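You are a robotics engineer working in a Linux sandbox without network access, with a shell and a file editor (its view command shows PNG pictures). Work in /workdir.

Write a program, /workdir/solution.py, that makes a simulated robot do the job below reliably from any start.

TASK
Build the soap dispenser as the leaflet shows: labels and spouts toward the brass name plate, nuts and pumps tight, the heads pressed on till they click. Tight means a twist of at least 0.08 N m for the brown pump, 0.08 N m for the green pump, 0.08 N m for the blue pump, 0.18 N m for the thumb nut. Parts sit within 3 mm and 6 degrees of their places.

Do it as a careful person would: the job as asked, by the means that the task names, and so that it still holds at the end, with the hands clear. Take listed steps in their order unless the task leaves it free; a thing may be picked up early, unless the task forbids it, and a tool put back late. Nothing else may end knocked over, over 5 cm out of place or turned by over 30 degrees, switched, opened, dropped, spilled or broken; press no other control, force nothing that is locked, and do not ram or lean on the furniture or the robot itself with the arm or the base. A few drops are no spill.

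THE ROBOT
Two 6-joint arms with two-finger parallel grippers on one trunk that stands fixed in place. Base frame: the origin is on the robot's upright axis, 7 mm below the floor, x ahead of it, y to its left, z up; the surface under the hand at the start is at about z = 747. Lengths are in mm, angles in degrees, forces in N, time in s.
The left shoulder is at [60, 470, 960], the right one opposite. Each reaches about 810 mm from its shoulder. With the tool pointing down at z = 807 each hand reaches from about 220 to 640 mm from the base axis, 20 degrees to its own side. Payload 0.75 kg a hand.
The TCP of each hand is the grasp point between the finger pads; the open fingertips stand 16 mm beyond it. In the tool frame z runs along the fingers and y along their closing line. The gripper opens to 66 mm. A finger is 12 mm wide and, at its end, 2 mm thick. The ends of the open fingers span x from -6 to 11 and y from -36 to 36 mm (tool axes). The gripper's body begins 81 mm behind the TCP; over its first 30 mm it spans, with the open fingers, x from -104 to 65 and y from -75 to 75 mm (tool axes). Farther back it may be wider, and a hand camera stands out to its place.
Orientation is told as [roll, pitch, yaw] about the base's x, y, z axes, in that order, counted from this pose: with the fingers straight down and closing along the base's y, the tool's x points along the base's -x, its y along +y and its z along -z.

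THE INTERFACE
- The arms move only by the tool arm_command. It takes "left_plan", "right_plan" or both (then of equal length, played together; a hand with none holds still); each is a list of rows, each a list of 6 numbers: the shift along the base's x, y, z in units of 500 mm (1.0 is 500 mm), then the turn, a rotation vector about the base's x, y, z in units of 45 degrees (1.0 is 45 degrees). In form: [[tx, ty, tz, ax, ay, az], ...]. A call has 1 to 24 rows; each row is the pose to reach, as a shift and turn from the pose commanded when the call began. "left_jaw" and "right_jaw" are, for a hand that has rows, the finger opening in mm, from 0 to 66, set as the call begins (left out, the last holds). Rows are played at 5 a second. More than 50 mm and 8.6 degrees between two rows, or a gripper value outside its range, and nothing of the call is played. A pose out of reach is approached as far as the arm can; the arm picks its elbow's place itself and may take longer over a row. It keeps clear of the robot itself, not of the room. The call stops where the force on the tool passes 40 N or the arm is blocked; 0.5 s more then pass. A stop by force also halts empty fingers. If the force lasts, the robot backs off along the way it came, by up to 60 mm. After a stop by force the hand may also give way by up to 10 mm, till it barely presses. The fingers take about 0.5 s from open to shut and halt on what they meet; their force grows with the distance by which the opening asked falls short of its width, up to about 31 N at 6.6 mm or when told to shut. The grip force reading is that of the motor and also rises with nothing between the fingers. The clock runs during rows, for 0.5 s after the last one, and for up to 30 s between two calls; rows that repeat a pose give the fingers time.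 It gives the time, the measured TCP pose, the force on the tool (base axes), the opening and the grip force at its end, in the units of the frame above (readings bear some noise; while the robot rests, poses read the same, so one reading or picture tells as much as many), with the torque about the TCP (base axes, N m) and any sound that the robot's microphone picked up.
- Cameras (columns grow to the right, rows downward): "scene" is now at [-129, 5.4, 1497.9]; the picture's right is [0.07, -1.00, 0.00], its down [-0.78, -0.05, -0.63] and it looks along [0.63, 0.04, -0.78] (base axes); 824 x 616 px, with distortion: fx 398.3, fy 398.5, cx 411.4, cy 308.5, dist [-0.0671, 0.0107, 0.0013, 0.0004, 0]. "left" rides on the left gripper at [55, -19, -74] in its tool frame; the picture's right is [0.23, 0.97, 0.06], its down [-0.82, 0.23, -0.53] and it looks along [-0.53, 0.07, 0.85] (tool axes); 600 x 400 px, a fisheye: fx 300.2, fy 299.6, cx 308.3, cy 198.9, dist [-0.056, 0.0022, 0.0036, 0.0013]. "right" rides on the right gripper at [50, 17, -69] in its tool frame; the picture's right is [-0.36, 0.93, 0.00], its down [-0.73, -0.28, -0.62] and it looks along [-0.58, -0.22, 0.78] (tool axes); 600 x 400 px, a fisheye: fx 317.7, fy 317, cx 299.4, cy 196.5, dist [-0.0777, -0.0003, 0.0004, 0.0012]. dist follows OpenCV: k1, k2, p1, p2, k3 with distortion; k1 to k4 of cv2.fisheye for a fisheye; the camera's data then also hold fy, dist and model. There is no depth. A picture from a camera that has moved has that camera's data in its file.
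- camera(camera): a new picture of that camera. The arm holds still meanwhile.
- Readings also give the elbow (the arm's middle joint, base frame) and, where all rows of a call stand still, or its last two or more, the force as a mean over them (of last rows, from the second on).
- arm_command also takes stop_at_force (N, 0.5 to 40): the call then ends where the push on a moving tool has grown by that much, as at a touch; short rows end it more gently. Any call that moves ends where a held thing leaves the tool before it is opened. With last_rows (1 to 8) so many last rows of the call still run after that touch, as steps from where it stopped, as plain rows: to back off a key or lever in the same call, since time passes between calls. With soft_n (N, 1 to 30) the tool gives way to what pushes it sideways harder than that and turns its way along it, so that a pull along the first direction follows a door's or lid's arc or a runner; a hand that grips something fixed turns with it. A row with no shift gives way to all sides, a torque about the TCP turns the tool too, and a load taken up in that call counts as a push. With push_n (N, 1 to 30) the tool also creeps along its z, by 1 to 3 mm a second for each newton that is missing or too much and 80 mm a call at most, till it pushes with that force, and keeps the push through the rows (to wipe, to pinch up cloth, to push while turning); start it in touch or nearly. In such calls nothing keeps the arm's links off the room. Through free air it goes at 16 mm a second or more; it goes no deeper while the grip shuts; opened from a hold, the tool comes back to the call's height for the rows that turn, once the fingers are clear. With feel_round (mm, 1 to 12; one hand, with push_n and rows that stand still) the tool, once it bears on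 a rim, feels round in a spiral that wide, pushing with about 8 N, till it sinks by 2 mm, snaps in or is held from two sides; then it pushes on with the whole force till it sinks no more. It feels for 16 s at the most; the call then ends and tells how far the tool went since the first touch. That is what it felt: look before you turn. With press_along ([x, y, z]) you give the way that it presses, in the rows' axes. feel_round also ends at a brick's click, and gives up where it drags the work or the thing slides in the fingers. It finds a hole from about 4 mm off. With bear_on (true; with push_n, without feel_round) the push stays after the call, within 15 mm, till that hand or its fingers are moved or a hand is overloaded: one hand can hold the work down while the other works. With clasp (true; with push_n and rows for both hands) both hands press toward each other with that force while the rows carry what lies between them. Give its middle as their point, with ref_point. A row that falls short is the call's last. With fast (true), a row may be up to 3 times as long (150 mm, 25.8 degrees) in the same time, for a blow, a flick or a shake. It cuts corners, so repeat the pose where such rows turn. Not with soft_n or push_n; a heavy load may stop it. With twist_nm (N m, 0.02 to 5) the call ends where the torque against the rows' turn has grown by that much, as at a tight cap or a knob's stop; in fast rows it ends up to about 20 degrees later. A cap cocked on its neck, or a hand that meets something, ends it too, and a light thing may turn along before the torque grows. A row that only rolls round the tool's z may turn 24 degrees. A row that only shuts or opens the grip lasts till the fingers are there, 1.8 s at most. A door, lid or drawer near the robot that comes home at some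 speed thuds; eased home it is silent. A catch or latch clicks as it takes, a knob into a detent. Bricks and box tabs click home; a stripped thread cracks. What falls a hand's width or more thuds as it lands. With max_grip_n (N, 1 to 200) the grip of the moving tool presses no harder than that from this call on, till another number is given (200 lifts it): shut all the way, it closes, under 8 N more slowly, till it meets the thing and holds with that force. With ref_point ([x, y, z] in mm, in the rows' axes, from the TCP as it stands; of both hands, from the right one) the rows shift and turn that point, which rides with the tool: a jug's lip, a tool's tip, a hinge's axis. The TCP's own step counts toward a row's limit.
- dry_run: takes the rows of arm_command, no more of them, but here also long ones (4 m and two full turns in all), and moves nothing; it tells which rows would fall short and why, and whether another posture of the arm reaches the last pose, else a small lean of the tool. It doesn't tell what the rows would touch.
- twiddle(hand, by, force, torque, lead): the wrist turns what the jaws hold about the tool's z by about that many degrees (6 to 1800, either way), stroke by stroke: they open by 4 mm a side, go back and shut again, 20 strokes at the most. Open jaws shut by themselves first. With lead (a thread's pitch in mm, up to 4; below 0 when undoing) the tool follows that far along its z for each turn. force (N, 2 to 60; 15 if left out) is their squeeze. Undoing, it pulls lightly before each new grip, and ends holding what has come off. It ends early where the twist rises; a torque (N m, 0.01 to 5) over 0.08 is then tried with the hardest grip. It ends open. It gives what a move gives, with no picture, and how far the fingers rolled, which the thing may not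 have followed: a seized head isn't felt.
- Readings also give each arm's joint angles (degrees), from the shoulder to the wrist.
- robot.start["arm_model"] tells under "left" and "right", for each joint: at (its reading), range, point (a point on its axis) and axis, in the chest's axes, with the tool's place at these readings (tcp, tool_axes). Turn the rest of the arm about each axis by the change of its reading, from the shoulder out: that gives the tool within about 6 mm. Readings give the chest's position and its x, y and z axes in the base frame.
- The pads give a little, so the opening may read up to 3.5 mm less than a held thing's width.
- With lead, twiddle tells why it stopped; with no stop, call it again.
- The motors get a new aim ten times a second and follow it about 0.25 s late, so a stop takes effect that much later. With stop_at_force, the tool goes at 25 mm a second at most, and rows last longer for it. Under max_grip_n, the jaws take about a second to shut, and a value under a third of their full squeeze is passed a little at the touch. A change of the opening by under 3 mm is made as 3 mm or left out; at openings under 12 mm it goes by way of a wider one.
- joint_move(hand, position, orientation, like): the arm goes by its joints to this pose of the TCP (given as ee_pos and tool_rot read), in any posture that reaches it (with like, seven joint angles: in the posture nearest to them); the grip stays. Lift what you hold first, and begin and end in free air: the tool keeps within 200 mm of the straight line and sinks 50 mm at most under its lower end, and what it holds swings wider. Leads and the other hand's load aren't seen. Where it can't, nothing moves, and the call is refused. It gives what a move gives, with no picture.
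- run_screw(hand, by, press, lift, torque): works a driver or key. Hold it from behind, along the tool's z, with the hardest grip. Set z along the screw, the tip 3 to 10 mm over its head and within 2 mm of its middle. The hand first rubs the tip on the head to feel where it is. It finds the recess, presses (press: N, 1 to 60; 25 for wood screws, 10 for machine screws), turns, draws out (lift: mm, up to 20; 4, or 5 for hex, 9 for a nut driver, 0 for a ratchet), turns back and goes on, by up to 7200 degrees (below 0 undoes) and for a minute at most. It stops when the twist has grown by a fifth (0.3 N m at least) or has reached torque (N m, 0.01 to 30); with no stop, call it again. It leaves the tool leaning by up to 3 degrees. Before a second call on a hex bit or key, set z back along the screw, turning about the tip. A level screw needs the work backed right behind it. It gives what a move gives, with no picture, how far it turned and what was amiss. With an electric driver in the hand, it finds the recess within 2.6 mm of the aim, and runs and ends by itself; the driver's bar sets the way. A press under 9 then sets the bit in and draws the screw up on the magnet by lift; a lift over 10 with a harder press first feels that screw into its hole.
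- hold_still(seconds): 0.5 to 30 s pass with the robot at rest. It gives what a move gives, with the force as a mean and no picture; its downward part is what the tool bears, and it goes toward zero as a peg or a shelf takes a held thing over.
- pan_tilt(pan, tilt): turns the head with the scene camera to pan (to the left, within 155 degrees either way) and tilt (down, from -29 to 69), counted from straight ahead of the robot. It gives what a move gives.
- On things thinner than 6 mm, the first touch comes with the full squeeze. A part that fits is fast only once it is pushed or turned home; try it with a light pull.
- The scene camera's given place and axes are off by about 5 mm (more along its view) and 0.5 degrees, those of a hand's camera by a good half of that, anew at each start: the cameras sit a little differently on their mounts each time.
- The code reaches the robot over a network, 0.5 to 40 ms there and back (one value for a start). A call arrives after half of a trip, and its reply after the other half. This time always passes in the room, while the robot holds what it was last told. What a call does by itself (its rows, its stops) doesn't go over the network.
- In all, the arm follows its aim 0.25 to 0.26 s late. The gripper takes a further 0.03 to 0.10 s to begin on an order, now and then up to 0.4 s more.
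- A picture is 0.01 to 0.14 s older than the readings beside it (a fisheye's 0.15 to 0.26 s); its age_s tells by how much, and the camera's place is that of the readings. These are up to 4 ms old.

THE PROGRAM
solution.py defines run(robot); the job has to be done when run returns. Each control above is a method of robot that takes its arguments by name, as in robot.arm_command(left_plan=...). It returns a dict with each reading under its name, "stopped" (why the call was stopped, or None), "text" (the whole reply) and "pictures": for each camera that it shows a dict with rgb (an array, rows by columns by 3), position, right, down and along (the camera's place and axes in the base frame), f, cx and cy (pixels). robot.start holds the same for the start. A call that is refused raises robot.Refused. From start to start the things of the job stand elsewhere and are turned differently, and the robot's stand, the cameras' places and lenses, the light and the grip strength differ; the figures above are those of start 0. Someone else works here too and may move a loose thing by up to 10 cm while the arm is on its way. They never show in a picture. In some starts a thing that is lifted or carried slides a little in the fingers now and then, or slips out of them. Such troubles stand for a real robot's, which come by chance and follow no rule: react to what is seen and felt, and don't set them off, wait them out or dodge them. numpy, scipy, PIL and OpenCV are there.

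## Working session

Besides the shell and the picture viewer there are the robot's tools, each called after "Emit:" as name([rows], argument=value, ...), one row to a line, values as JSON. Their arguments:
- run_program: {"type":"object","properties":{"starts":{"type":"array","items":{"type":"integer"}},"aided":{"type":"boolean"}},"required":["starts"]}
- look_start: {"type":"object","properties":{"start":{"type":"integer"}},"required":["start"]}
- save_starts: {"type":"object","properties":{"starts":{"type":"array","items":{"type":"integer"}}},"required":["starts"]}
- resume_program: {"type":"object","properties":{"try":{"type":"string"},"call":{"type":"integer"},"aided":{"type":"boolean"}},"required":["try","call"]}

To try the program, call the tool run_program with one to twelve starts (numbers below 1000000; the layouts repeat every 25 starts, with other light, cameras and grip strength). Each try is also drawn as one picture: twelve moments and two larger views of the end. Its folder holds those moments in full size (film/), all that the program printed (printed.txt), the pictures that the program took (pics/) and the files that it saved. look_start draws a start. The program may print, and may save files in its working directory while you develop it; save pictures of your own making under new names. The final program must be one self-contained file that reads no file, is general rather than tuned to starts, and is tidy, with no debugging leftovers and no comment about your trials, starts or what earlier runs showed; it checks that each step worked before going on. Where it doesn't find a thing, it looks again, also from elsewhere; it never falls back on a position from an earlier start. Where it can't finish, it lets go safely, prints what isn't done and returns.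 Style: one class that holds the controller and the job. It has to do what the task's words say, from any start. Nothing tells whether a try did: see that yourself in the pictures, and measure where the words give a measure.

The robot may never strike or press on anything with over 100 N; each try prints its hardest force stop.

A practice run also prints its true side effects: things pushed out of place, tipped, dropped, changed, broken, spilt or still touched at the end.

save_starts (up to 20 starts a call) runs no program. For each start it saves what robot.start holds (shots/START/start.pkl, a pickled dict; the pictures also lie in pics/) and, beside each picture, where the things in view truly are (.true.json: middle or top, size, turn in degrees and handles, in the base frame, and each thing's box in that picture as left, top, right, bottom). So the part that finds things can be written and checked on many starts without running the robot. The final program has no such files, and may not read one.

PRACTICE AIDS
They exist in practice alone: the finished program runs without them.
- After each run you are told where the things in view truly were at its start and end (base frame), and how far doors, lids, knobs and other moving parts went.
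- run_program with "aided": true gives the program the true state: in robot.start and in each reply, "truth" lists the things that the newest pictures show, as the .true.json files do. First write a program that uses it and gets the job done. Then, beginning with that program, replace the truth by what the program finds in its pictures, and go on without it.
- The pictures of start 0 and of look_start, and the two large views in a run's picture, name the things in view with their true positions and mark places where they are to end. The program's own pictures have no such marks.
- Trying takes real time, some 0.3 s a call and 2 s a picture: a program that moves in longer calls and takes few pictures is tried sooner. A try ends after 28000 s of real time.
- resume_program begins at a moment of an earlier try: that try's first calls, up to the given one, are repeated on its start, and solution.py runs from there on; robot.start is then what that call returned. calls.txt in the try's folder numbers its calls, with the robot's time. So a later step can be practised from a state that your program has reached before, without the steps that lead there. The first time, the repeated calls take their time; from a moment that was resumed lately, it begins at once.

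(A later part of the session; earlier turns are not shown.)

```bash
cd /workdir && cat src/40*.py src/50*.py src/55*.py
```

```text
# The hand as balls (centre and radius) for collisions, and the ways to grip each part

FINGER_BALLS = np.array([(x, 1.2 + 0.27 * depth, 16 - depth, 1.9 + 0.19 * depth)
                         for depth in (2, 6, 11, 18, 26, 36)
                         for x in (-2 - 0.15 * depth, 3, 8.5)]
                        + [(x, 19, z, 16) for x in (-12, 14) for z in (-40, -60)])
PALM_BALLS = np.array([(x, y, -88, 21) for x in (-15, 6) for y in range(-66, 67, 22)]
                      + [(52, y, -80, 22) for y in (-18, 0, 18)]
                      + [(x, y, -114, 31) for x in (-55, -98) for y in (-9, 9)]
                      + [(0, 0, z, 46) for z in (-130, -165, -200)])
TILTS, ROUND = np.arange(-153, 154, 9), np.arange(0, 360, 10)
STEEP = TILTS[abs(TILTS) < 60]


def hand_balls(opening):
    balls = FINGER_BALLS + (0, opening / 2, 0, 0)
    return np.r_[balls, balls * (1, -1, 1, 1), PALM_BALLS]


def hull(thing, pose):
    """Balls on the edges of a thing at this pose."""
    points = carry(pose, thinned(thing.shape, 60).edges[:, :3])
    return np.c_[points, np.full(len(points), 3)]


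def clearance(solids, points):
    """The distance of each point from the nearest solid."""
    flat = np.c_[points.reshape(-1, 3), np.ones(points.size // 3)].T.astype(np.float32)
    planes = np.swapaxes(solids, 0, 1).astype(np.float32)
    return reduce(np.maximum, (side @ flat for side in planes)).min(0).reshape(points.shape[:-1])


def strain(joints):
    """How awkward a posture is; endless beyond the joints' limits."""
    nearness = np.exp(np.minimum(np.maximum(LOWEST - joints, joints - HIGHEST), 0) / 7)
    cost = nearness.sum(-1) + (joints[..., 3] / 100) ** 2 + (joints[..., 5] / 400) ** 2
    return np.where(headroom(joints) < 0, np.inf, cost)


def grips(width, yaws, tilts, z, x=(0,), y=(0,), cost=0, leans=(0,), final=False):
    """Tool poses that pinch a thing at these places. Only final grips are used to mount it."""
    table = grid(x, y, z, yaws, leans, tilts)
    poses = (shift(table[:, :3]) @ turn(Z, table[:, 3]) @ turn(X, table[:, 4])
             @ turn(Y, table[:, 5]) @ DOWN @ shift((-3.5 * any(tilts), 0, -11)))
    return [Record(pose=pose, width=width, jaw=min(width + 14, 66), final=final,
                   cost=cost + (row[2] != z[0]) / 4) for pose, row in zip(poses, table)]


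def across(limit, middle=0):
    """The yaws within a limit of the middle one, or of its opposite."""
    return ROUND[abs((ROUND - middle + 90) % 180 - 90) <= limit]


GRIPS = dict(
    stand=grips(48, across(0), STEEP, [104])
    + grips(11, across(0, 90), STEEP, [50, 40], (-89, 89), (-17, 17), 1),
    base=grips(12, across(0, 90), STEEP, [28], (-31, 31), (-6, 6))
    + grips(14, across(0), STEEP, [28], (-6, 6), (-32, 32)),
    bottle=grips(46, across(0), (-12, 0, 12), [77], final=True)
    + grips(46, ROUND[::9], TILTS, [77]) + grips(21, ROUND, STEEP, [110]),
    bar=grips(40, across(0), (-15, 0, 15), [2.5, 6], final=True)
    + grips(40, across(0), (-15, 0, 15), [4], cost=3, leans=(-12, -6, 6, 12), final=True)
    + grips(40, across(0), STEEP, [6], (0, -30, 30)),
    nut=grips(26, ROUND, [0], [8], final=True) + grips(26, ROUND, TILTS, [8, 11]),
    pump=grips(32, across(20), (-70, -60, -50, -40, 40, 50, 60, 70), [9], final=True)
    + grips(32, across(20), TILTS, [9]),
    head=grips(25, across(0, 90), [0], [9], final=True)
    + grips(25, across(50, 90), TILTS, [10, 13]))


def fitting(gates, rise, yaws, rest, slip, pitch=0, torque=0):
    """How a part goes in.

    It comes down from its rise and is let go at its rest, both counted from its seat. On the
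    way it passes gates, each given by the height at which it meets a rim, the sideways
    tolerance there, and the level of the part's point that has to be on the axis. The slip is
    how far the part may have strayed from its grip.
    """
    return Record(gates=[Record(entry=entry, tolerance=tolerance, tip=shift(Z * tip))
                         for entry, tolerance, tip in gates],
                  rise=rise, spins=turn(Z, yaws), rest=rest, slip=slip, pitch=pitch, torque=torque)


FITTINGS = dict(
    bottle=fitting([(23.5, 0.8, 0)], 135, [0], 0, 12),
    bar=fitting([(26.5, 0.8, 0), (14.5, 0.7, 0)], 50, [0, 180], 0, 12),
    nut=fitting([(8.5, 0.7, 0)], 50, ROUND[::3], 6.8, 3.5, pitch=1, torque=0.18),
    pump=fitting([(112, 2.5, -98), (28, 1.2, -14), (14, 1, 0)], 135, ROUND, 6, 10,
                 pitch=3, torque=0.08),
    head=fitting([(10.5, 0.6, 0)], 55, [0], 0, 5))


COLOURS = dict(brown=BROWN, green=GREEN, blue=BLUE)
SLACK = np.array([0.8, 0.8, 0.8, 0.15, 0.15, 0.15])
CELL, STROKE = 15, 158
SURE, GOOD_FIT, POOR_FIT = 0.6, 0.5, 0.3


class Dispenser:
    """The controller and the job."""

    def __init__(self, robot):
        self.robot, self.reading = robot, robot.start
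        self.random = np.random.default_rng(0)
        self.covariance, self.frames, self.things = np.zeros((0, 0)), [], []
        self.table = self.add_frame(shift(Z * 741), (0, 0, 10, 0, 0, 0))
        self.scene = self.add_frame(ROOM, (5, 5, 8, 0.5, 0.5, 0.5), tint=None)
        self.arms = [self.add_arm(name) for name in ("left", "right")]
        top = self.arms[0].shoulder[2, 3] - 127
        self.deck = block((-400, -620, 500), (178, 620, top), BLACK).solids
        self.fixtures = np.concatenate([self.deck] + [
            placed(rod(0, -130, 20, 95, BLACK).solids, arm.shoulder) for arm in self.arms])
        self.cells = grid(range(185, 800, CELL), range(-690, 640, CELL), [0])
        self.unseen, self.bare = np.ones(len(self.cells)), np.zeros(len(self.cells))
        self.ceiling, self.reserved, self.clicks = 210, [], 0
        self.site, self.home, self.displaced = None, None, False
        lying = turn(Y, 90)
        self.leaflet = self.add_thing("leaflet", make_leaflet(), LABEL)
        self.base = self.add_thing("base", make_base(), SLATE, symmetry=2)
        self.stand = self.add_thing("pump stand", make_stand(), WOOD)
        self.bar = self.add_thing("lock bar", make_bar(), PALE, [(0, 0, 107.5)],
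                                  [ROOM, shift(Z * 14)], symmetry=2)
        sets = list(zip(COLOURS, COLOURS.values(), POCKETS))
        self.bottles = [self.add_thing(f"{name} bottle", make_bottle(paint), paint, [(x, 0, 12)],
                                       [ROOM, shift(Z * 23.1) @ lying], symmetry=4)
                        for name, paint, x in sets]
        self.pumps = [self.add_thing(f"{name} pump", make_pump(paint), paint, [(x, 0, 120)],
                                     [shift(Z * 16.1) @ lying]) for name, paint, x in sets]
        self.heads = [self.add_thing(f"{name} head", make_head(paint), paint, [(x, 0, 146)])
                      for name, paint, x in sets]
        self.nuts = [self.add_thing(f"{name} nut", make_nut(), BRASS, grid(POSTS, [0], [113.5]))
                     for name in ("first", "second")]
        self.parts = self.bottles + [self.bar] + self.nuts + self.pumps + self.heads
        for bottle, pump, head in zip(self.bottles, self.pumps, self.heads):
            pump.support, head.support = bottle, pump

    # What is known, and how well

    def add_slot(self, sigma):
        slot = len(self.covariance) + np.arange(6)
        self.covariance = np.pad(self.covariance, (0, 6))
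        self.covariance[slot, slot] = np.square(sigma)
        return slot

    def add_frame(self, pose, sigma, **more):
        self.frames.append(Record(pose=pose, slot=self.add_slot(sigma), **more))
        return self.frames[-1]

    def add_arm(self, name):
        shoulder = shift(np.add(self.reading["chest position"],
                                self.reading["arm_model"][name]["point"][1]))
        view = make_view(self.reading["pictures"][name])
        mount = invert(self.read_tool(name)) @ view.pose
        arm = Record(name=name, shoulder=shoulder, lag=np.zeros(6), load=None, parked=False,
                     grip=None, haven=None, view=view, stiction=np.ones(6), bias=np.zeros(6),
                     slot=self.add_slot((1, 0.7, 0.8, 2.5, 2.5, 2.5)),
                     root=self.add_frame(shoulder, (5, 5, 2.5, 0.3, 0.3, 0)),
                     slack=self.add_frame(ROOM, SLACK),
                     camera=self.add_frame(mount, (2.5, 2.5, 3, 0.35, 0.35, 0.35), tint=None))
        arm.joints = inverse(invert(shoulder) @ self.read_tool(name))
        arm.fingers = self.add_frame(ROOM, np.zeros(6), name=name, paint=BLACK, hand=arm,
                                     mounted=False)
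        return arm

    def add_thing(self, name, body, paint, places=(), rests=(ROOM,), symmetry=1):
        kind = name.split()[-1]
        self.things.append(self.add_frame(
            ROOM, np.zeros(6), name=name, kind=kind, shape=body, paint=paint, places=places,
            rests=np.array(rests), votes=np.zeros(symmetry), grips=GRIPS.get(kind),
            fitting=FITTINGS.get(kind), support=None, found=False, hand=None, mounted=False,
            fast=False, done=False, fit=0, trust=0))
        return self.things[-1]

    def read_tool(self, name):
        pose = shift(self.reading[f"{name}_ee_pos"])
        angles = self.reading[f"{name}_tool_rot"]
        pose[:3, :3] = Rotation.from_euler("xyz", angles, degrees=True).as_matrix()
        return pose @ DOWN

    def opening(self, arm):
        return self.reading[f"{arm.name}_opening"]

    def tool(self, arm):
        """Where the tool truly is."""
        return arm.root.pose @ forward(arm.joints + arm.bias)[2] @ arm.slack.pose

    def parent(self, thing):
        """The frame that holds a thing's pose: a tool, the base or the room."""
        return self.tool(thing.hand) if thing.hand else self.base.pose if thing.mounted else ROOM

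    def pose(self, thing):
        return self.parent(thing) @ thing.pose

    def known(self):
        return [thing for thing in self.things if thing.found]

    def loosen(self, frame, sigma):
        self.covariance[frame.slot, frame.slot] += np.square(sigma)

    def assume(self, thing, pose, sigma, hand=None, under=None):
        """Starts the estimate of a thing afresh: in a hand, on the table or on the base."""
        thing.pose, thing.hand, thing.found, thing.mounted = pose, hand, True, under is self.base
        link = np.eye(len(self.covariance))
        link[thing.slot] = 0
        if under is self.table:
            link[np.ix_(thing.slot, under.slot)] = leverage(ROOM, under.pose, pose[:3, 3])
        self.covariance = link @ self.covariance @ link.T
        self.loosen(thing, sigma)

    def correct(self, step):
        for frame in self.frames:
            frame.pose = nudge(frame.pose, step[frame.slot])
        for arm in self.arms:
            arm.bias = arm.bias + step[arm.slot]

    def call(self, control, **arguments):
        """Runs a control. An arm's small unmodelled errors change as it travels."""
        self.reading = getattr(self.robot, control)(**arguments)
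        self.clicks += any(word in str(self.reading.get("heard")) for word in ("snap", "click"))
        for arm in self.arms:
            joints = inverse(invert(arm.shoulder) @ self.read_tool(arm.name))
            kept = np.exp(-length(joints - arm.joints) / 60 - 0.03)
            arm.joints, slot = joints, arm.slack.slot
            arm.slack.pose = nudge(ROOM, gap(arm.slack.pose, ROOM) * kept)
            self.covariance[slot] *= kept
            self.covariance[:, slot] *= kept
            self.loosen(arm.slack, SLACK * np.sqrt(1 - kept ** 2))
        return self.reading

    # Seeing

    def snap(self, arm):
        """A new picture from an arm's camera, or from the scene camera if there is no arm."""
        name = arm.name if arm else "scene"
        view = make_view(self.robot.camera(camera=name)["pictures"][name])
        view.arm, view.given = arm, view.pose
        self.aim(view)
        self.screen(view)
        camera = arm.camera if arm else self.scene
        spots = grid(range(230, 720, 14), range(-520, 520, 14), [self.table.pose[2, 3]])
        spots = spots[inside(view, project(view, spots))]
        spots = spots[~hidden(self.screens(view), view.pose[:3, 3], spots)]
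        if len(spots) > 40 or camera.tint is None:
            tint = tints(sample(view.image, project(view, spots)))
            camera.tint = np.median(tint[tint[:, 2] >= np.percentile(tint[:, 2], 40)], 0)
        appraise(view, camera.tint)
        return view

    def aim(self, view):
        arm = view.arm
        view.pose = self.tool(arm) @ arm.camera.pose if arm else view.given @ self.scene.pose

    def screen(self, view):
        for arm in self.arms:
            arm.fingers.shape = join(*[moved(body, shift(Y * side * self.opening(arm) / 2))
                                       for side, body in FINGERS.items()])
        view.solids = {thing.name: placed(thing.shape.solids, self.pose(thing), 0.7)
                       for thing in self.known() + [arm.fingers for arm in self.arms]}
        view.solids["deck"] = self.deck

    def screens(self, view, thing=None):
        return np.concatenate([solids for name, solids in view.solids.items()
                               if not thing or name != thing.name])

    def sensitivity(self, view, thing):
        """The step of a thing against the camera, for each error in the estimate."""
        matrix, arm, pivot = np.zeros((6, len(self.covariance))), view.arm, self.pose(thing)[:3, 3]
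        matrix[:, thing.slot] = leverage(self.parent(thing), thing.pose, pivot)
        if thing.mounted:
            matrix[:, self.base.slot] = leverage(ROOM, self.base.pose, pivot)
        if not arm:
            matrix[:, self.scene.slot] = -leverage(view.given, self.scene.pose, pivot)
            return matrix
        tool = self.tool(arm)
        matrix[:, arm.camera.slot] = -leverage(tool, arm.camera.pose, pivot)
        if not thing.hand:
            joints = arm.joints + arm.bias
            lever = leverage(arm.root.pose, forward(joints)[2], pivot)
            matrix[:, arm.slot] = -lever @ jacobian(joints)
            matrix[:, arm.root.slot] = -leverage(ROOM, arm.root.pose, pivot)
            matrix[:, arm.slack.slot] = -leverage(tool, arm.slack.pose, pivot)
        return matrix

    def look(self, arm=None):
        """Takes a picture, follows the known things in it and seeks those that are missing."""
        view = self.snap(arm)
        if arm and not arm.load and self.opening(arm) > 15:
            self.follow(view, arm.fingers)
        sizes = {}
        for thing in self.known():
            thing.fit = 0
            if thing.hand in (None, arm):
                part = visible(view, thing.shape, self.pose(thing), self.screens(view, thing))
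                sizes[thing.name] = extent(view, part, self.pose(thing))
        for thing in sorted(self.known(), key=lambda thing: -sizes.get(thing.name, 0)):
            if sizes.get(thing.name, 0) > 8:
                self.judge(view, thing, self.follow(view, thing))
        for thing in self.things:
            if not thing.hand and not thing.mounted and thing.trust < SURE:
                self.seek(view, thing)
        cells = carry(self.table.pose, self.cells)
        quality = sight(view, self.screens(view), cells, Z)
        self.unseen *= 1 - 0.9 * quality
        self.bare += quality * sample(view.paints[TABLE], project(view, cells))
        self.note("look", view)
        return view

    def follow(self, view, thing):
        """Fits a thing near where it is expected. A good fit goes into the estimate."""
        pose, screens = self.pose(thing), self.screens(view, thing)
        matrix = self.sensitivity(view, thing)
        doubt = matrix @ self.covariance @ matrix.T + 0.4 ** 2 * np.eye(6)
        sighting = fit_edges(view, thing.shape, pose, pose, doubt, screens)
        scale = view.focal[0] / length(pose[:3, 3] - view.pose[:3, 3])
        blur = np.sqrt(np.trace(doubt[:3, :3]))
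        if len(sighting.part.edges) and (sighting.fit < 0.65 or blur * scale > 6):
            doubt += np.diag([2.5, 2.5, 1, 1, 1, 3]) ** 2
            jitter, part = np.linalg.cholesky(doubt).T, thinned(sighting.part, 120)
            seeds = nudge(pose, self.random.normal(0, 1.2, (400, 6)) @ jitter)
            best = climb(lambda poses: likeness(view, part, thing.paint, poses), seeds,
                         jitter / 2, self.random)
            other = fit_edges(view, thing.shape, best, pose, doubt, screens)
            if other.fit > sighting.fit + 0.05:
                sighting = other
        sighting.fit *= sighting.share > 0.2 or length(gap(sighting.pose, pose)) < 4
        if sighting.fit > GOOD_FIT:
            if not (view.arm and thing is view.arm.load) or self.changed(view, sighting):
                self.absorb(view, thing, sighting)
        elif blur > 11 or scale < 0.5 or colouring(view, sighting.part, pose, BLACK) > -0.5:
            sighting.share = 0
        return sighting

    def changed(self, view, sighting):
        """Whether a hand's load shows in a new place. The same sight twice tells nothing more."""
        arm, points = view.arm, sighting.part.edges[:, :3]
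        if arm.sighted is not None:
            now, before = project(view, carry(np.array([sighting.pose, view.pose @ arm.sighted]),
                                              points))
            if length(now - before).mean() < 1.5:
                return False
            self.note("slid", arm.load, length(now - before).mean())
            self.loosen(arm.load, (2, 0.3, 2, 1, 4, 2))
        arm.sighted = invert(view.pose) @ sighting.pose
        return True

    def absorb(self, view, thing, sighting):
        """The filter's update. A thing that is far from where it should be has been moved."""
        weights, force = edge_pull(view, sighting.part.edges, sighting.pose, 1)
        relative, offset = invert(view.pose) @ sighting.pose, np.zeros(len(self.covariance))
        for _ in range(4):
            matrix = self.sensitivity(view, thing)
            miss = gap(view.pose @ relative, self.pose(thing)) + matrix @ offset
            doubt = matrix @ self.covariance @ matrix.T
            damping = np.linalg.inv(np.eye(6) + weights @ doubt)
            pull = damping @ (force + weights @ miss)
            if not offset.any() and pull @ doubt @ pull > 20 and thing.paint != BLACK:
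                self.note("jump", thing, sighting.pose, pull @ doubt @ pull, *miss)
                self.loosen(thing, np.kron(np.eye(2), abs(self.parent(thing)[:3, :3].T))
                            @ abs(miss) * 2)
                continue
            step = self.covariance @ matrix.T @ pull
            self.correct(step - offset)
            self.aim(view)
            offset = step
        link = matrix @ self.covariance
        self.covariance -= link.T @ (damping @ weights + weights @ damping.T) / 2 @ link
        self.screen(view)

    def judge(self, view, thing, sighting):
        """Notes how well a thing suits the picture, and which way its label or plate faces."""
        thing.fit = sighting.fit
        if sighting.fit <= GOOD_FIT and sighting.share > 0.6:
            thing.trust *= 0 if sighting.fit < POOR_FIT else 0.8 if thing.trust < SURE else 1
        if sighting.fit > GOOD_FIT:
            thing.trust = max(thing.trust, sighting.worth)
            turns = turn(Z, np.arange(len(thing.votes)) * 360 / len(thing.votes))
            thing.votes += [marking(view, thing.shape, thing.paint, self.pose(thing) @ spin,
                                    self.screens(view, thing)) for spin in turns]
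            best = thing.votes.argmax()
            thing.pose, thing.votes = thing.pose @ turns[best], np.roll(thing.votes, -best)

    def seek(self, view, thing):
        """Searches the table in the picture for a thing."""
        others = [other for other in self.known() if other is not thing and other.trust]
        blanked = blank(view, [(other.shape, self.pose(other), other.paint) for other in others
                               if other.paint in (thing.paint, *PAINTS[thing.paint][2])])
        screens = np.concatenate([self.deck] + [view.solids[other.name] for other in others])
        middle = thing.shape.skin[thing.shape.skin[:, 7] == thing.paint, :3].mean(0)
        size = length(thing.shape.skin[:, :3] - middle).mean()
        jitter = np.diag([2 + size / 10, 2 + size / 10, 0, 0, 0, min(500 / size, 30)])
        coarse = moved(thinned(thing.shape, 130), shift(-middle))
        rests = self.table.pose @ (thing.rests if thing.found else thing.rests[[-(thing is self.bar)]])
        yaws = (-120, -60) if thing is self.leaflet else (0, 360)
        seeds = guesses(blanked, thing, rests, yaws, screens, self.random) @ shift(middle)
        taken = self.obstacles(*[other for other in self.things if other.trust < SURE])[1:]
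        best = None
        for _ in range(3):
            if len(seeds) < 20 or (best and best.fit > 0.7):
                break
            pose = climb(lambda poses: likeness(blanked, coarse, thing.paint, poses)
                         * in_area(poses[..., :3, 3]), seeds, jitter, self.random)
            seeds = seeds[length(seeds[:, :3, 3] - pose[:3, 3]) > 20 + size]
            overlap = np.mean(clearance(taken, carry(pose, coarse.skin[:, :3])) < 0)
            pose = pose @ shift(-middle)
            sighting = fit_edges(blanked, thing.shape, pose, pose, np.diag([5, 5, 3, 1, 1, 5]) ** 2,
                                 self.screens(view, thing))
            self.note("seek", thing, pose, sighting.fit, sighting.share, sighting.worth, overlap)
            if (sighting.fit * min(0.5 + sighting.share, 1) > GOOD_FIT and sighting.share > 0.4
                    and overlap < 0.1 and sighting.worth > (best.worth if best else 0)):
                best, start = sighting, pose
        if best and best.worth > thing.trust + 0.04:
            self.assume(thing, start, (30, 30, 0.3, 0.2, 0.2, 15), under=self.table)
            thing.votes[:] = 0
            self.absorb(view, thing, best)
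            self.judge(view, thing, best)

    def note(self, *what):
        pass
```

```bash
cd /workdir && cat src/60*.py src/65*.py src/70*.py
```

```text
    # Moving. Paths are lists of joint angles as the arm reads them.

    def solve(self, arm, poses):
        return inverse(invert(arm.root.pose) @ poses @ invert(arm.slack.pose)) - arm.bias

    def obstacles(self, *but):
        """The solids of the room and of the things in it. The table's top comes first."""
        return np.concatenate([placed(TABLE_TOP, self.table.pose), self.fixtures]
                              + [placed(thing.shape.solids, self.pose(thing))
                                 for thing in self.known()
                                 if not thing.hand and all(thing is not other for other in but)])

    def balls(self, arm, jaw=0):
        """The balls of a hand and its load."""
        load = hull(arm.load, arm.load.pose) if arm.load else np.zeros((0, 4))
        return np.r_[hand_balls(max(jaw, self.opening(arm))), load]

    def room(self, arm, path, balls, solids):
        """The free distance round the forearm and the hand's balls, at each posture."""
        elbow, wrist, tool = forward(path + arm.bias)
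        forearm = carry(arm.root.pose, np.linspace(wrist, elbow, 5, axis=-2))
        points = np.concatenate([carry(arm.root.pose @ tool, balls[:, :3]), forearm], -2)
        return np.min(clearance(solids, points) - np.r_[balls[:, 3], [40] * 5], -1)

    def band(self, arm, joints):
        return friction(joints)[0] * arm.stiction

    def play(self, arm, path, jaw=None, force=None, **options):
        """Runs a path and tells whether it was stopped.

        The rows aim past each joint's dead band, and past its give under the force.
        """
        start, lag, plan = commanded(arm.joints, arm.lag), arm.lag, [np.zeros(6)]
        for before, joints in zip([arm.joints, *path], path):
            band = self.band(arm, joints)
            moves = abs(joints - before) > 0.02
            lag = np.where(moves, np.sign(joints - before) * band, np.clip(lag, -band, band))
            if force is not None:
                lag = GIVE * np.degrees(force @ jacobian(joints)[:3]) / 1000
            step = gap(commanded(joints, lag), start)
            count = int(max(length((step - plan[-1]).reshape(2, 3)) / (47, 8.1))) + 1
            plan += list(np.linspace(plan[-1], step, count + 1)[1:])
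        if jaw is not None:
            options[f"{arm.name}_jaw"] = float(jaw)
        return self.send(arm, plan[1:], path[-1] + lag, **options)

    def send(self, arm, steps, aim, **options):
        """Plays steps from the commanded pose, which end with the joints aimed at these angles."""
        plan = np.array([*steps[:23], steps[:24][-1]]) / np.repeat([500, 45], 3)
        reply = self.call("arm_command", **{f"{arm.name}_plan": plan.tolist()}, **options)
        stopped = bool(reply["stopped"]) or "out of reach" in reply["text"] or len(steps) > 24
        arm.lag = -friction(arm.joints)[1] * bool(reply["stopped"]) if stopped else aim - arm.joints
        return stopped

    def roll(self, arm, angle, pace=23, pitch=0, **options):
        """Turns the wrist alone to an angle, following a thread. Tells whether it was stopped."""
        start, by = commanded(arm.joints, arm.lag), angle - arm.joints[5] - arm.lag[5]
        step = np.r_[start[:3, 2] * pitch / 360, start[:3, 2]] * by
        aim = inverse(nudge(start, step)) - friction(arm.joints)[1]
        steps = np.linspace(0 * step, step, int(abs(by) / pace) + 2)[1:]
        return self.send(arm, steps, aim, **options)

    def swing(self, arm, path, jaw=None):
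        """Runs a path through free air. What the joints fall short shows their friction."""
        before = arm.lag / self.band(arm, arm.joints)
        if self.play(arm, path, jaw):
            raise RuntimeError(f"the {arm.name} arm was stopped: {self.reading['stopped']}")
        band, short = self.band(arm, arm.joints), path[-1] - arm.joints
        change = (arm.lag - short) / band - np.clip(before, -1, 1)
        if length(path[-1] - path[0]) < 15 and abs(before[1]) < 1.5:
            learnt = 0.5 * short * change / (change ** 2 + 1) / np.maximum(band, 0.5)
            arm.stiction = np.clip(arm.stiction * np.exp(np.clip(learnt, -0.2, 0.2)), 0.6, 2.2)
        arm.lag = np.clip(arm.lag, -band, band)

    def stay(self, arm, rows=1, **options):
        """Holds the commanded pose, while the fingers or a push do their work."""
        options[f"{arm.name}_plan"] = [[0.0] * 6] * rows
        return self.call("arm_command", **options)

    def jaw(self, arm, opening, **options):
        self.stay(arm, 3, **{f"{arm.name}_jaw": float(opening)}, **options)

    def push(self, arm, joints, force):
        self.play(arm, [joints] * 3, force=-Z * force)

    def line(self, arm, goal, pace=20):
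        """A straight path to a tool pose, with so many mm to a row."""
        step = gap(goal, self.tool(arm))
        count = int(np.clip(max(length(step[:3]) / pace, length(step[3:]) / 5) + 1, 1, 20))
        path = self.solve(arm, nudge(self.tool(arm), np.linspace(0 * step, step, count + 1)[1:]))
        if headroom(path).min() < -8:
            raise RuntimeError(f"the {arm.name} hand can't reach its goal")
        return path

    def glide(self, arm, goal, pace=20):
        self.swing(arm, self.line(arm, goal, pace))

    def trim(self, arm, goal, tip=ROOM):
        """Corrects a small sideways miss of a point of the tool without the sticky shoulder."""
        joints, weights = arm.joints + arm.bias, np.array([1, 1, 0.2, 0.7, 0.7, 1.5])
        here = self.tool(arm) @ tip
        rates = leverage(arm.root.pose, forward(joints)[2], here[:3, 3]) @ jacobian(joints)
        rates = rates * weights[:, None] * (1, 0, 1, 1, 1, 1)
        step = np.linalg.solve(rates.T @ rates + 0.3 * np.eye(6),
                               rates.T @ (gap(goal @ tip, here) * weights))
        self.swing(arm, [arm.joints + step * (abs(step) > 0.02)])

    def settle(self, arm, goal, tolerance=1.0, pace=20):
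        """Brings the tool to a pose in free air, creeping up on it against the friction."""
        for _ in range(6):
            miss = gap(goal, self.tool(arm))
            if abs(miss[2]) > 1 + tolerance or length(miss) > 5:
                self.glide(arm, goal, pace)
            elif max(length(miss[:2]), length(miss[3:])) > tolerance:
                self.trim(arm, goal)
            else:
                break

    def route(self, arm, goal, jaw):
        """A path to a posture that keeps the arm and its load clear of everything."""
        balls, solids, ends = self.balls(arm, jaw), self.obstacles(), np.array([arm.joints, goal])
        spare, best, found = self.room(arm, ends, balls, solids), None, 0
        for attempt in range(300):
            raising = self.random.uniform(0, min(4 * attempt, 40), (2, 1))
            vias = ends + raising * (0, -1, 0.3, 0, 0.7, 0)
            vias += self.random.normal(0, min(attempt / 6, 15), (2, 6)) * (0.5, 0, 1, 0.5, 0.7, 1)
            path = through(np.r_[ends[:1], np.clip(vias, LOWEST, HIGHEST), ends[1:]])
            places = forward(path)[2][:, :3, 3]
            needed = np.min(spare[:, None] - 2 + length(places - places[[0, -1], None]) / 5, 0)
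            lack = np.max(np.minimum(needed, 35) - self.room(arm, path, balls, solids))
            cost = len(path) + 10 * max(lack, 0)
            if not best or cost < best.cost:
                best = Record(path=path[1:], cost=cost, lack=lack)
            found += lack <= 0
            if found > 3 or (found and not attempt):
                break
        if best.lack > 8:
            raise RuntimeError(f"no free way for the {arm.name} hand")
        return best.path

    def travel(self, arm, goal, jaw=None):
        """Takes an arm to a posture, after parking the other one."""
        for other in self.arms:
            if other is not arm and not other.parked:
                self.park(other)
        arm.parked = False
        self.follow_route(arm, goal, jaw)

    def follow_route(self, arm, goal, jaw):
        path, arm.haven = self.route(arm, goal, jaw or 0), None
        for piece in np.array_split(path, len(path) // 17 + 1):
            self.swing(arm, piece, jaw)
        arm.haven = self.tool(arm)[:3, 3]

    def retreat(self, arm):
        """Takes a hand straight back to where its last travel ended."""
        tool = self.tool(arm)
        if arm.haven is not None and length(arm.haven - tool[:3, 3]) > 10:
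            self.glide(arm, shift(arm.haven - tool[:3, 3]) @ tool, 12)

    def park(self, arm):
        side = np.sign(arm.shoulder[1, 3])
        self.follow_route(arm, inverse(shift((200, 50 * side, 100)) @ DOWN), None)
        arm.parked = True

    # Finding things

    def inspect(self, points, normals, weights, arm=None, distance=(200, 340), choices=40):
        """Looks from where a hand's camera best sees these points of a surface."""
        count, solids, options = 600, self.obstacles(), []
        for arm in [arm] if arm else self.arms:
            targets = self.random.choice(points, count, p=weights / weights.sum())
            lean, tilt, spin = self.random.uniform((-35, -15, -150), (35, 70, 150), (count, 3)).T
            poses = (turn(Z, heading(targets - arm.shoulder[:3, 3])) @ turn(X, lean)
                     @ turn(Y, -tilt) @ DOWN @ turn(Z, spin))
            eyes = poses @ arm.camera.pose @ shift(Z * self.random.uniform(*distance, (count, 1)))
            poses = shift(targets - eyes[:, :3, 3]) @ poses
            path, balls = self.solve(arm, poses), self.balls(arm)
            fine = (headroom(path) > 8) & (poses[:, 2, 3] > self.table.pose[2, 3] + self.ceiling)
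            path, poses = path[fine][:choices], poses[fine][:choices]
            if not len(path):
                continue
            for joints, pose, room in zip(path, poses, self.room(arm, path, balls, solids)):
                arm.view.pose = pose @ arm.camera.pose
                screens = np.r_[solids, placed(arm.fingers.shape.solids, pose)]
                gain = weights @ sight(arm.view, screens, points, normals) * (room > 30)
                effort = 1 + length(joints - arm.joints) / 600 + 0.3 * arm.parked
                options.append(Record(arm=arm, joints=joints, worth=gain / effort))
        best = max(options, key=lambda option: option.worth, default=None)
        if best and best.worth > 0:
            self.travel(best.arm, best.joints)
            self.look(best.arm)

    def overview(self):
        for arm in self.arms:
            if not arm.parked:
                self.park(arm)
        self.look()

    def scan(self, weights, arm=None, choices=40):
        """Looks at the table where it hasn't been seen well."""
        weights = weights * (self.unseen + 1e-3) * (self.bare > -0.3) + 1e-9
        chosen = self.random.choice(len(weights), 500, p=weights / weights.sum())
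        points = carry(self.table.pose, self.cells[chosen] + 10 * Z)
        self.inspect(points, Z, np.ones(len(points)), arm, choices=choices)

    def survey(self):
        """Finds everything, and teaches the filter each arm's errors from a few postures."""
        self.call("pan_tilt", pan=0, tilt=52)
        self.overview()
        for arm in self.arms:
            for _ in range(6):
                points = np.array([thing.pose[:3, 3] + 40 * Z for thing in self.known()
                                   if thing.trust] + [(400, 0, 800)])
                self.inspect(points, Z, np.exp(-length(points - arm.shoulder[:3, 3]) / 300), arm,
                             (240, 380), choices=4)
                self.ceiling -= 8
        for thing in self.things[1:]:
            self.find(thing)
        self.ceiling, self.home = 70, self.stand.pose
        self.fixtures = np.r_[self.fixtures, placed(BAR_REST, self.bar.pose)]

    def examine(self, thing, paints=range(BLUE + 1)):
        """Takes a close look at a thing, or at its faces with these paints."""
        skin = moved(thing.shape, self.pose(thing)).skin
        skin = thinned(shape(skin=[skin[np.isin(skin[:, 7], paints)]]), 150).skin
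        size = length(np.ptp(skin[:, :3], axis=0))
        self.inspect(skin[:, :3] + 2 * skin[:, 3:6], skin[:, 3:6], skin[:, 6],
                     distance=(130 + size / 2, 280 + size / 2))

    def find(self, thing):
        """Looks for a thing till it is beyond doubt: where it was, then ever farther off."""
        if thing.found and not thing.trust:
            self.unseen[:] = 1
        for attempt in range(24):
            if thing.trust > SURE - attempt / 200:
                return
            if thing.trust and attempt % 3 < 2:
                self.examine(thing)
            elif attempt % 6 == 2:
                self.overview()
            else:
                centre = thing.pose[:2, 3] if thing.found else (420, 0)
                radius = 100 + 40 * attempt if thing.found else 600
                self.scan(np.exp(-(length(self.cells[:, :2] - centre) / radius) ** 2))
        raise LookupError(f"the {thing.name} is nowhere to be seen")

    def read_mark(self, thing):
        """Looks at the side where the label or plate should be, till that is beyond doubt."""
        for attempt in range(8):
            self.find(thing)
            if thing.votes[0] - thing.votes[1:].max(initial=0 if attempt < 3 else -np.inf) > 100:
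                return
            self.examine(thing, MARKS)
        raise LookupError(f"the front of the {thing.name} can't be made out")

    # Planning moves

    def footing(self, points):
        """The evidence that there is bare table under these points."""
        corner, size = self.cells[0, :2], self.cells[-1, :2] - self.cells[0, :2]
        row, column = np.moveaxis(np.clip(points[..., :2] - corner, 0, size) / CELL + 0.5, -1, 0)
        return self.bare.reshape(-1, int(size[1] / CELL) + 1)[row.astype(int), column.astype(int)]

    def effort(self, arm, tools):
        tilt = slant(-tools[..., :3, 2])
        return strain(self.solve(arm, tools)) + np.where(tilt > 76, np.inf, (tilt / 50) ** 2)

    def takings(self, arm, thing, grips, others):
        """Grips on a thing where the hand fits in, and their costs: the easiest and some more."""
        tools = self.pose(thing) @ np.array([grip.pose for grip in grips])
        costs = self.effort(arm, tools) + [grip.cost for grip in grips]
        jaws = np.array([grip.jaw for grip in grips]) * np.isfinite(costs)
        solids = np.r_[others, placed(thing.shape.solids, self.pose(thing))]
        for jaw in set(jaws) - {0}:
            room = self.room(arm, self.solve(arm, tools[jaws == jaw]), hand_balls(jaw), solids)
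            costs[jaws == jaw] += np.where(room < 0, np.inf, np.exp(-abs(room)))
        costs += self.random.uniform(0, 0.2, len(grips))
        usable = np.argsort(costs)[:np.isfinite(costs).sum()]
        usable = np.r_[usable[:40], self.random.permutation(usable[40:])[:40]]
        return [grips[index] for index in usable], costs[usable]

    def access(self, thing, others):
        """The cost of the easiest way to take a thing from among these solids."""
        best = np.inf
        for arm in self.arms:
            for grip, cost in zip(*self.takings(arm, thing, thing.grips, others)):
                way = cost + 1.5 < best and self.way(arm, thing, thing.pose, grip, others, 0)
                best = min(best, cost + way.risk) if way else best
        return best

    def way(self, arm, thing, pose, grip, others, rise):
        """The shifts that lead out from a grip on a thing at this pose, and their risk.

        With a rise, the thing is in the dispenser and the way leads that far straight up.
        """
        tool, balls = pose @ grip.pose, hand_balls(grip.jaw)
        solids = np.r_[others, placed(thing.shape.solids, pose)]
        if self.room(arm, self.solve(arm, tool[None]), balls, solids)[0] < 0:
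            return None
        flat = [unit(axis * (1, 1, 0)) for axis in (-tool[:3, 2], pose[:3, 2], -pose[:3, 2])]
        steps, ways = np.array([0, 0.12, 0.3, 0.5, 0.75, 1]), []
        for rank, out in enumerate([rise * Z] if rise else [70 * Z, -80 * tool[:3, 2]]
                                   + [size * axis for size in (70, 150) for axis in flat]):
            shifts = np.outer(steps, out) + np.outer(steps > 0, 12 * Z) * (rank > 1)
            path = self.solve(arm, shift(shifts) @ tool)
            if headroom(path).min() < 0:
                continue
            room = self.room(arm, path, balls, solids[1:])
            if not rise:
                load = self.room(arm, path, hull(thing, invert(grip.pose)), others[1:])
                room = np.minimum(room, load + 6 * (steps < 0.2))
            if room.min() > 0 and room[-1] > 4:
                ways.append(Record(shifts=shifts, risk=rank / 5 + 3 * np.exp(-room / 3).max()))
                if room.min() > 4:
                    break
        return min(ways, key=lambda way: way.risk, default=None)

    def plan(self, thing, goals, grips, costs=0, rise=0, keep_off=()):
        """The easiest move of a thing to one of the goals: an arm, a grip and both ways."""
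        others, moves = self.obstacles(thing), []
        crowded = np.concatenate([others, *keep_off])
        for arm in [thing.hand] if thing.hand else self.arms:
            if thing.hand:
                usable = [Record(**{**vars(arm.grip), "pose": invert(thing.pose)})]
                taking, ways_in = 0, {0: Record(risk=0)}
            else:
                (usable, taking), ways_in = self.takings(arm, thing, grips, others), {}
            poses = np.reshape([grip.pose for grip in usable], (-1, 4, 4))
            totals = (taking + self.effort(arm, goals[:, None] @ poses)
                      + np.reshape(costs, (-1, 1)) + 0.2 * arm.parked)
            trials = 0
            for row, column in zip(*np.unravel_index(np.argsort(totals, None), totals.shape)):
                total, grip = totals[row, column], usable[column]
                if trials > 200 or total + 0.3 >= min([move.cost for move in moves] + [np.inf]):
                    break
                if column not in ways_in:
                    ways_in[column] = self.way(arm, thing, self.pose(thing), grip, others,
                                               thing.mounted and thing.fitting.rise)
                way_in = ways_in[column]
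                way_out = way_in and self.way(arm, thing, goals[row], grip, crowded, rise)
                trials += 20 if way_out else bool(way_in)
                if way_out:
                    moves.append(Record(arm=arm, grip=grip, goal=goals[row], way_in=way_in,
                                        way_out=way_out, cost=total + way_in.risk + way_out.risk))
        return min(moves, key=lambda move: move.cost, default=None)

    def seats(self, thing):
        """The poses on the base where a part may go and no other one is."""
        taken = [other.seat[:3, 3] for other in self.parts if other.mounted and other is not thing]
        return np.concatenate([shift(place) @ thing.fitting.spins for place in thing.places
                               if all(length(spot - place) > 5 for spot in taken)])

    def free_spots(self, thing, keep_off):
        """Resting poses on bare table, and how crowded each one is."""
        cells = self.cells[(self.bare > 0.3) & (self.cells[:, 0] < 620)
                           & (abs(self.cells[:, 1]) < 580)]
        spots = (self.table.pose @ shift(self.random.choice(cells, 2500))
                 @ turn(Z, self.random.uniform(0, 360, 2500)) @ thing.rests[0])
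        points = carry(spots, hull(thing, ROOM)[:, :3])
        fine = (self.footing(points).min(-1) > -0.3) & (points[..., 0].min(-1) > 225)
        solids = np.concatenate([self.obstacles(thing)[1:], *keep_off])
        room = clearance(solids, points[fine] * (1, 1, 0) + carry(self.table.pose, 6 * Z)).min(-1)
        room = np.minimum(room, clearance(solids, points[fine]).min(-1))
        return spots[fine][room > 20], 3 * np.exp(-room[room > 20] / 30)

    def plan_relay(self, thing, waiting):
        """A move to a free spot, away from the waiting things and handy for mounting."""
        keep_off = self.reserved + [placed(other.shape.solids, other.pose, 40) for other in waiting]
        spots, costs = self.free_spots(thing, keep_off + [placed(STAND_PLACE, self.home)])
        if thing.fitting and len(spots):
            poses = np.array([grip.pose for grip in thing.grips if grip.final])
            goals = self.site @ self.seats(thing)
            onward = np.min([self.effort(arm, spots[:, None] @ poses)
                             + self.effort(arm, goals[:, None] @ poses).min(0)
                             for arm in self.arms], (0, 2))
            costs += np.minimum(onward, 15 + length(spots[:, :2, 3] - (280, 0)) / 20)
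        costs += length(spots[:, :3, 3] - self.pose(thing)[:3, 3]) / 500
        costs += self.random.uniform(0, 0.5, len(costs))
        return self.plan(thing, spots, thing.grips, costs, keep_off=keep_off)

    # Picking up and putting down

    def confirm(self, arm, thing, planned):
        """Looks whether a thing still is where a move was planned for."""
        self.look(arm)
        change = gap(self.pose(thing), planned)
        if not thing.trust or length(change[:3]) > 15 or length(change[3:]) > 15:
            raise RuntimeError(f"the {thing.name} isn't where it was")

    def shut(self, arm, thing):
        self.jaw(arm, 0)
        if abs(self.opening(arm) + 1 - arm.grip.width) > 4:
            raise RuntimeError(f"the grip missed the {thing.name}")

    def grasp(self, thing, move):
        """Closes a hand on a thing, and tells the thing's pose in it."""
        arm, grip, shifts, planned = move.arm, move.grip, move.way_in.shifts, self.pose(thing)
        self.note("move", thing, arm, move.cost, move.goal[:3, 3], grip.width,
                  slant(-(planned @ grip.pose)[:3, 2]), shifts[-1])
        arm.grip = grip
        self.travel(arm, self.solve(arm, shift(shifts[-1]) @ planned @ grip.pose), grip.jaw)
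        self.confirm(arm, thing, planned)
        self.settle(arm, shift(shifts[2]) @ self.pose(thing) @ grip.pose, 2)
        self.confirm(arm, thing, planned)
        self.settle(arm, self.pose(thing) @ grip.pose, 1.0, 8)
        held = invert(self.tool(arm)) @ self.pose(thing)
        self.shut(arm, thing)
        self.note("gripped", thing, self.opening(arm), gap(held, invert(grip.pose)))
        return shift(-Y * carry(held @ grip.pose, 11 * Z)) @ held

    def pick(self, thing, move):
        arm, held = move.arm, self.grasp(thing, move)
        self.assume(thing, held, (0.8, 0.3, 0.8, 0.7, 1, 0.7), hand=arm)
        arm.load, arm.sighted, start = thing, None, self.tool(arm)
        for offset in move.way_in.shifts[[1, -1]]:
            self.glide(arm, shift(offset) @ start, 12)
        self.look(arm)

    def holding(self, arm, pose):
        """The tool pose that brings the arm's load to this pose."""
        return pose @ invert(arm.load.pose)

    def release(self, arm, pose, sigma, under):
        thing, arm.load = arm.load, None
        self.assume(thing, pose, sigma, under=under)
        self.let_go(arm)

    def let_go(self, arm):
        self.jaw(arm, arm.grip.jaw)
        self.retreat(arm)
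        self.look(arm)

    def relay(self, thing, move):
        """Carries a thing to another place on the table."""
        arm, shifts = move.arm, move.way_out.shifts
        if not thing.hand:
            self.pick(thing, move)
        self.travel(arm, self.solve(arm, self.holding(arm, shift(shifts[-1]) @ move.goal)))
        self.look(arm)
        self.settle(arm, self.holding(arm, shift(shifts[1]) @ move.goal), 2)
        self.play(arm, self.line(arm, self.holding(arm, shift(-Z) @ move.goal), 3))
        self.release(arm, move.goal, (3, 3, 0.3, 0.2, 0.2, 5), self.table)

    def set_aside(self, thing, *waiting):
        """Moves a thing to a free spot. A neighbour that keeps the hand off it goes first."""
        for attempt in range(4):
            if not thing.hand:
                self.find(thing)
            move = self.plan_relay(thing, waiting)
            if move:
                self.displaced |= thing is self.stand
                return self.relay(thing, move)
            if attempt and not thing.hand and len(waiting) < 2:
                self.set_aside(self.blocker(thing, waiting), thing, *waiting)
        raise RuntimeError(f"the {thing.name} can't be moved")

    def loose_parts(self):
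        return [part for part in self.parts if not (part.mounted or part.hand or part is self.bar)]

    def distance(self, thing, solids):
        return clearance(solids, hull(thing, self.pose(thing))[:, :3]).min()

    def blocker(self, thing, waiting):
        """The neighbour whose going would help most to get at a thing."""
        def trouble(other):
            distance = self.distance(thing, placed(other.shape.solids, other.pose))
            cost = self.access(thing, self.obstacles(thing, other)) if distance < 200 else np.inf
            return min(cost, 20) + distance / 50 + 2 * (other is self.stand)
        return min((other for other in self.loose_parts() + [self.stand]
                    if all(other is not busy for busy in (thing, *waiting))), key=trouble)

    def restore_stand(self):
        """Puts the pump stand back if it had to give way."""
        for _ in range(3):
            if not self.displaced:
                return
            self.find(self.stand)
            move = self.plan(self.stand, self.home[None], self.stand.grips)
            if move:
                self.relay(self.stand, move)
            self.displaced = length(gap(self.stand.pose, self.home)) > 20
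        raise RuntimeError("the pump stand isn't back in its place")
```

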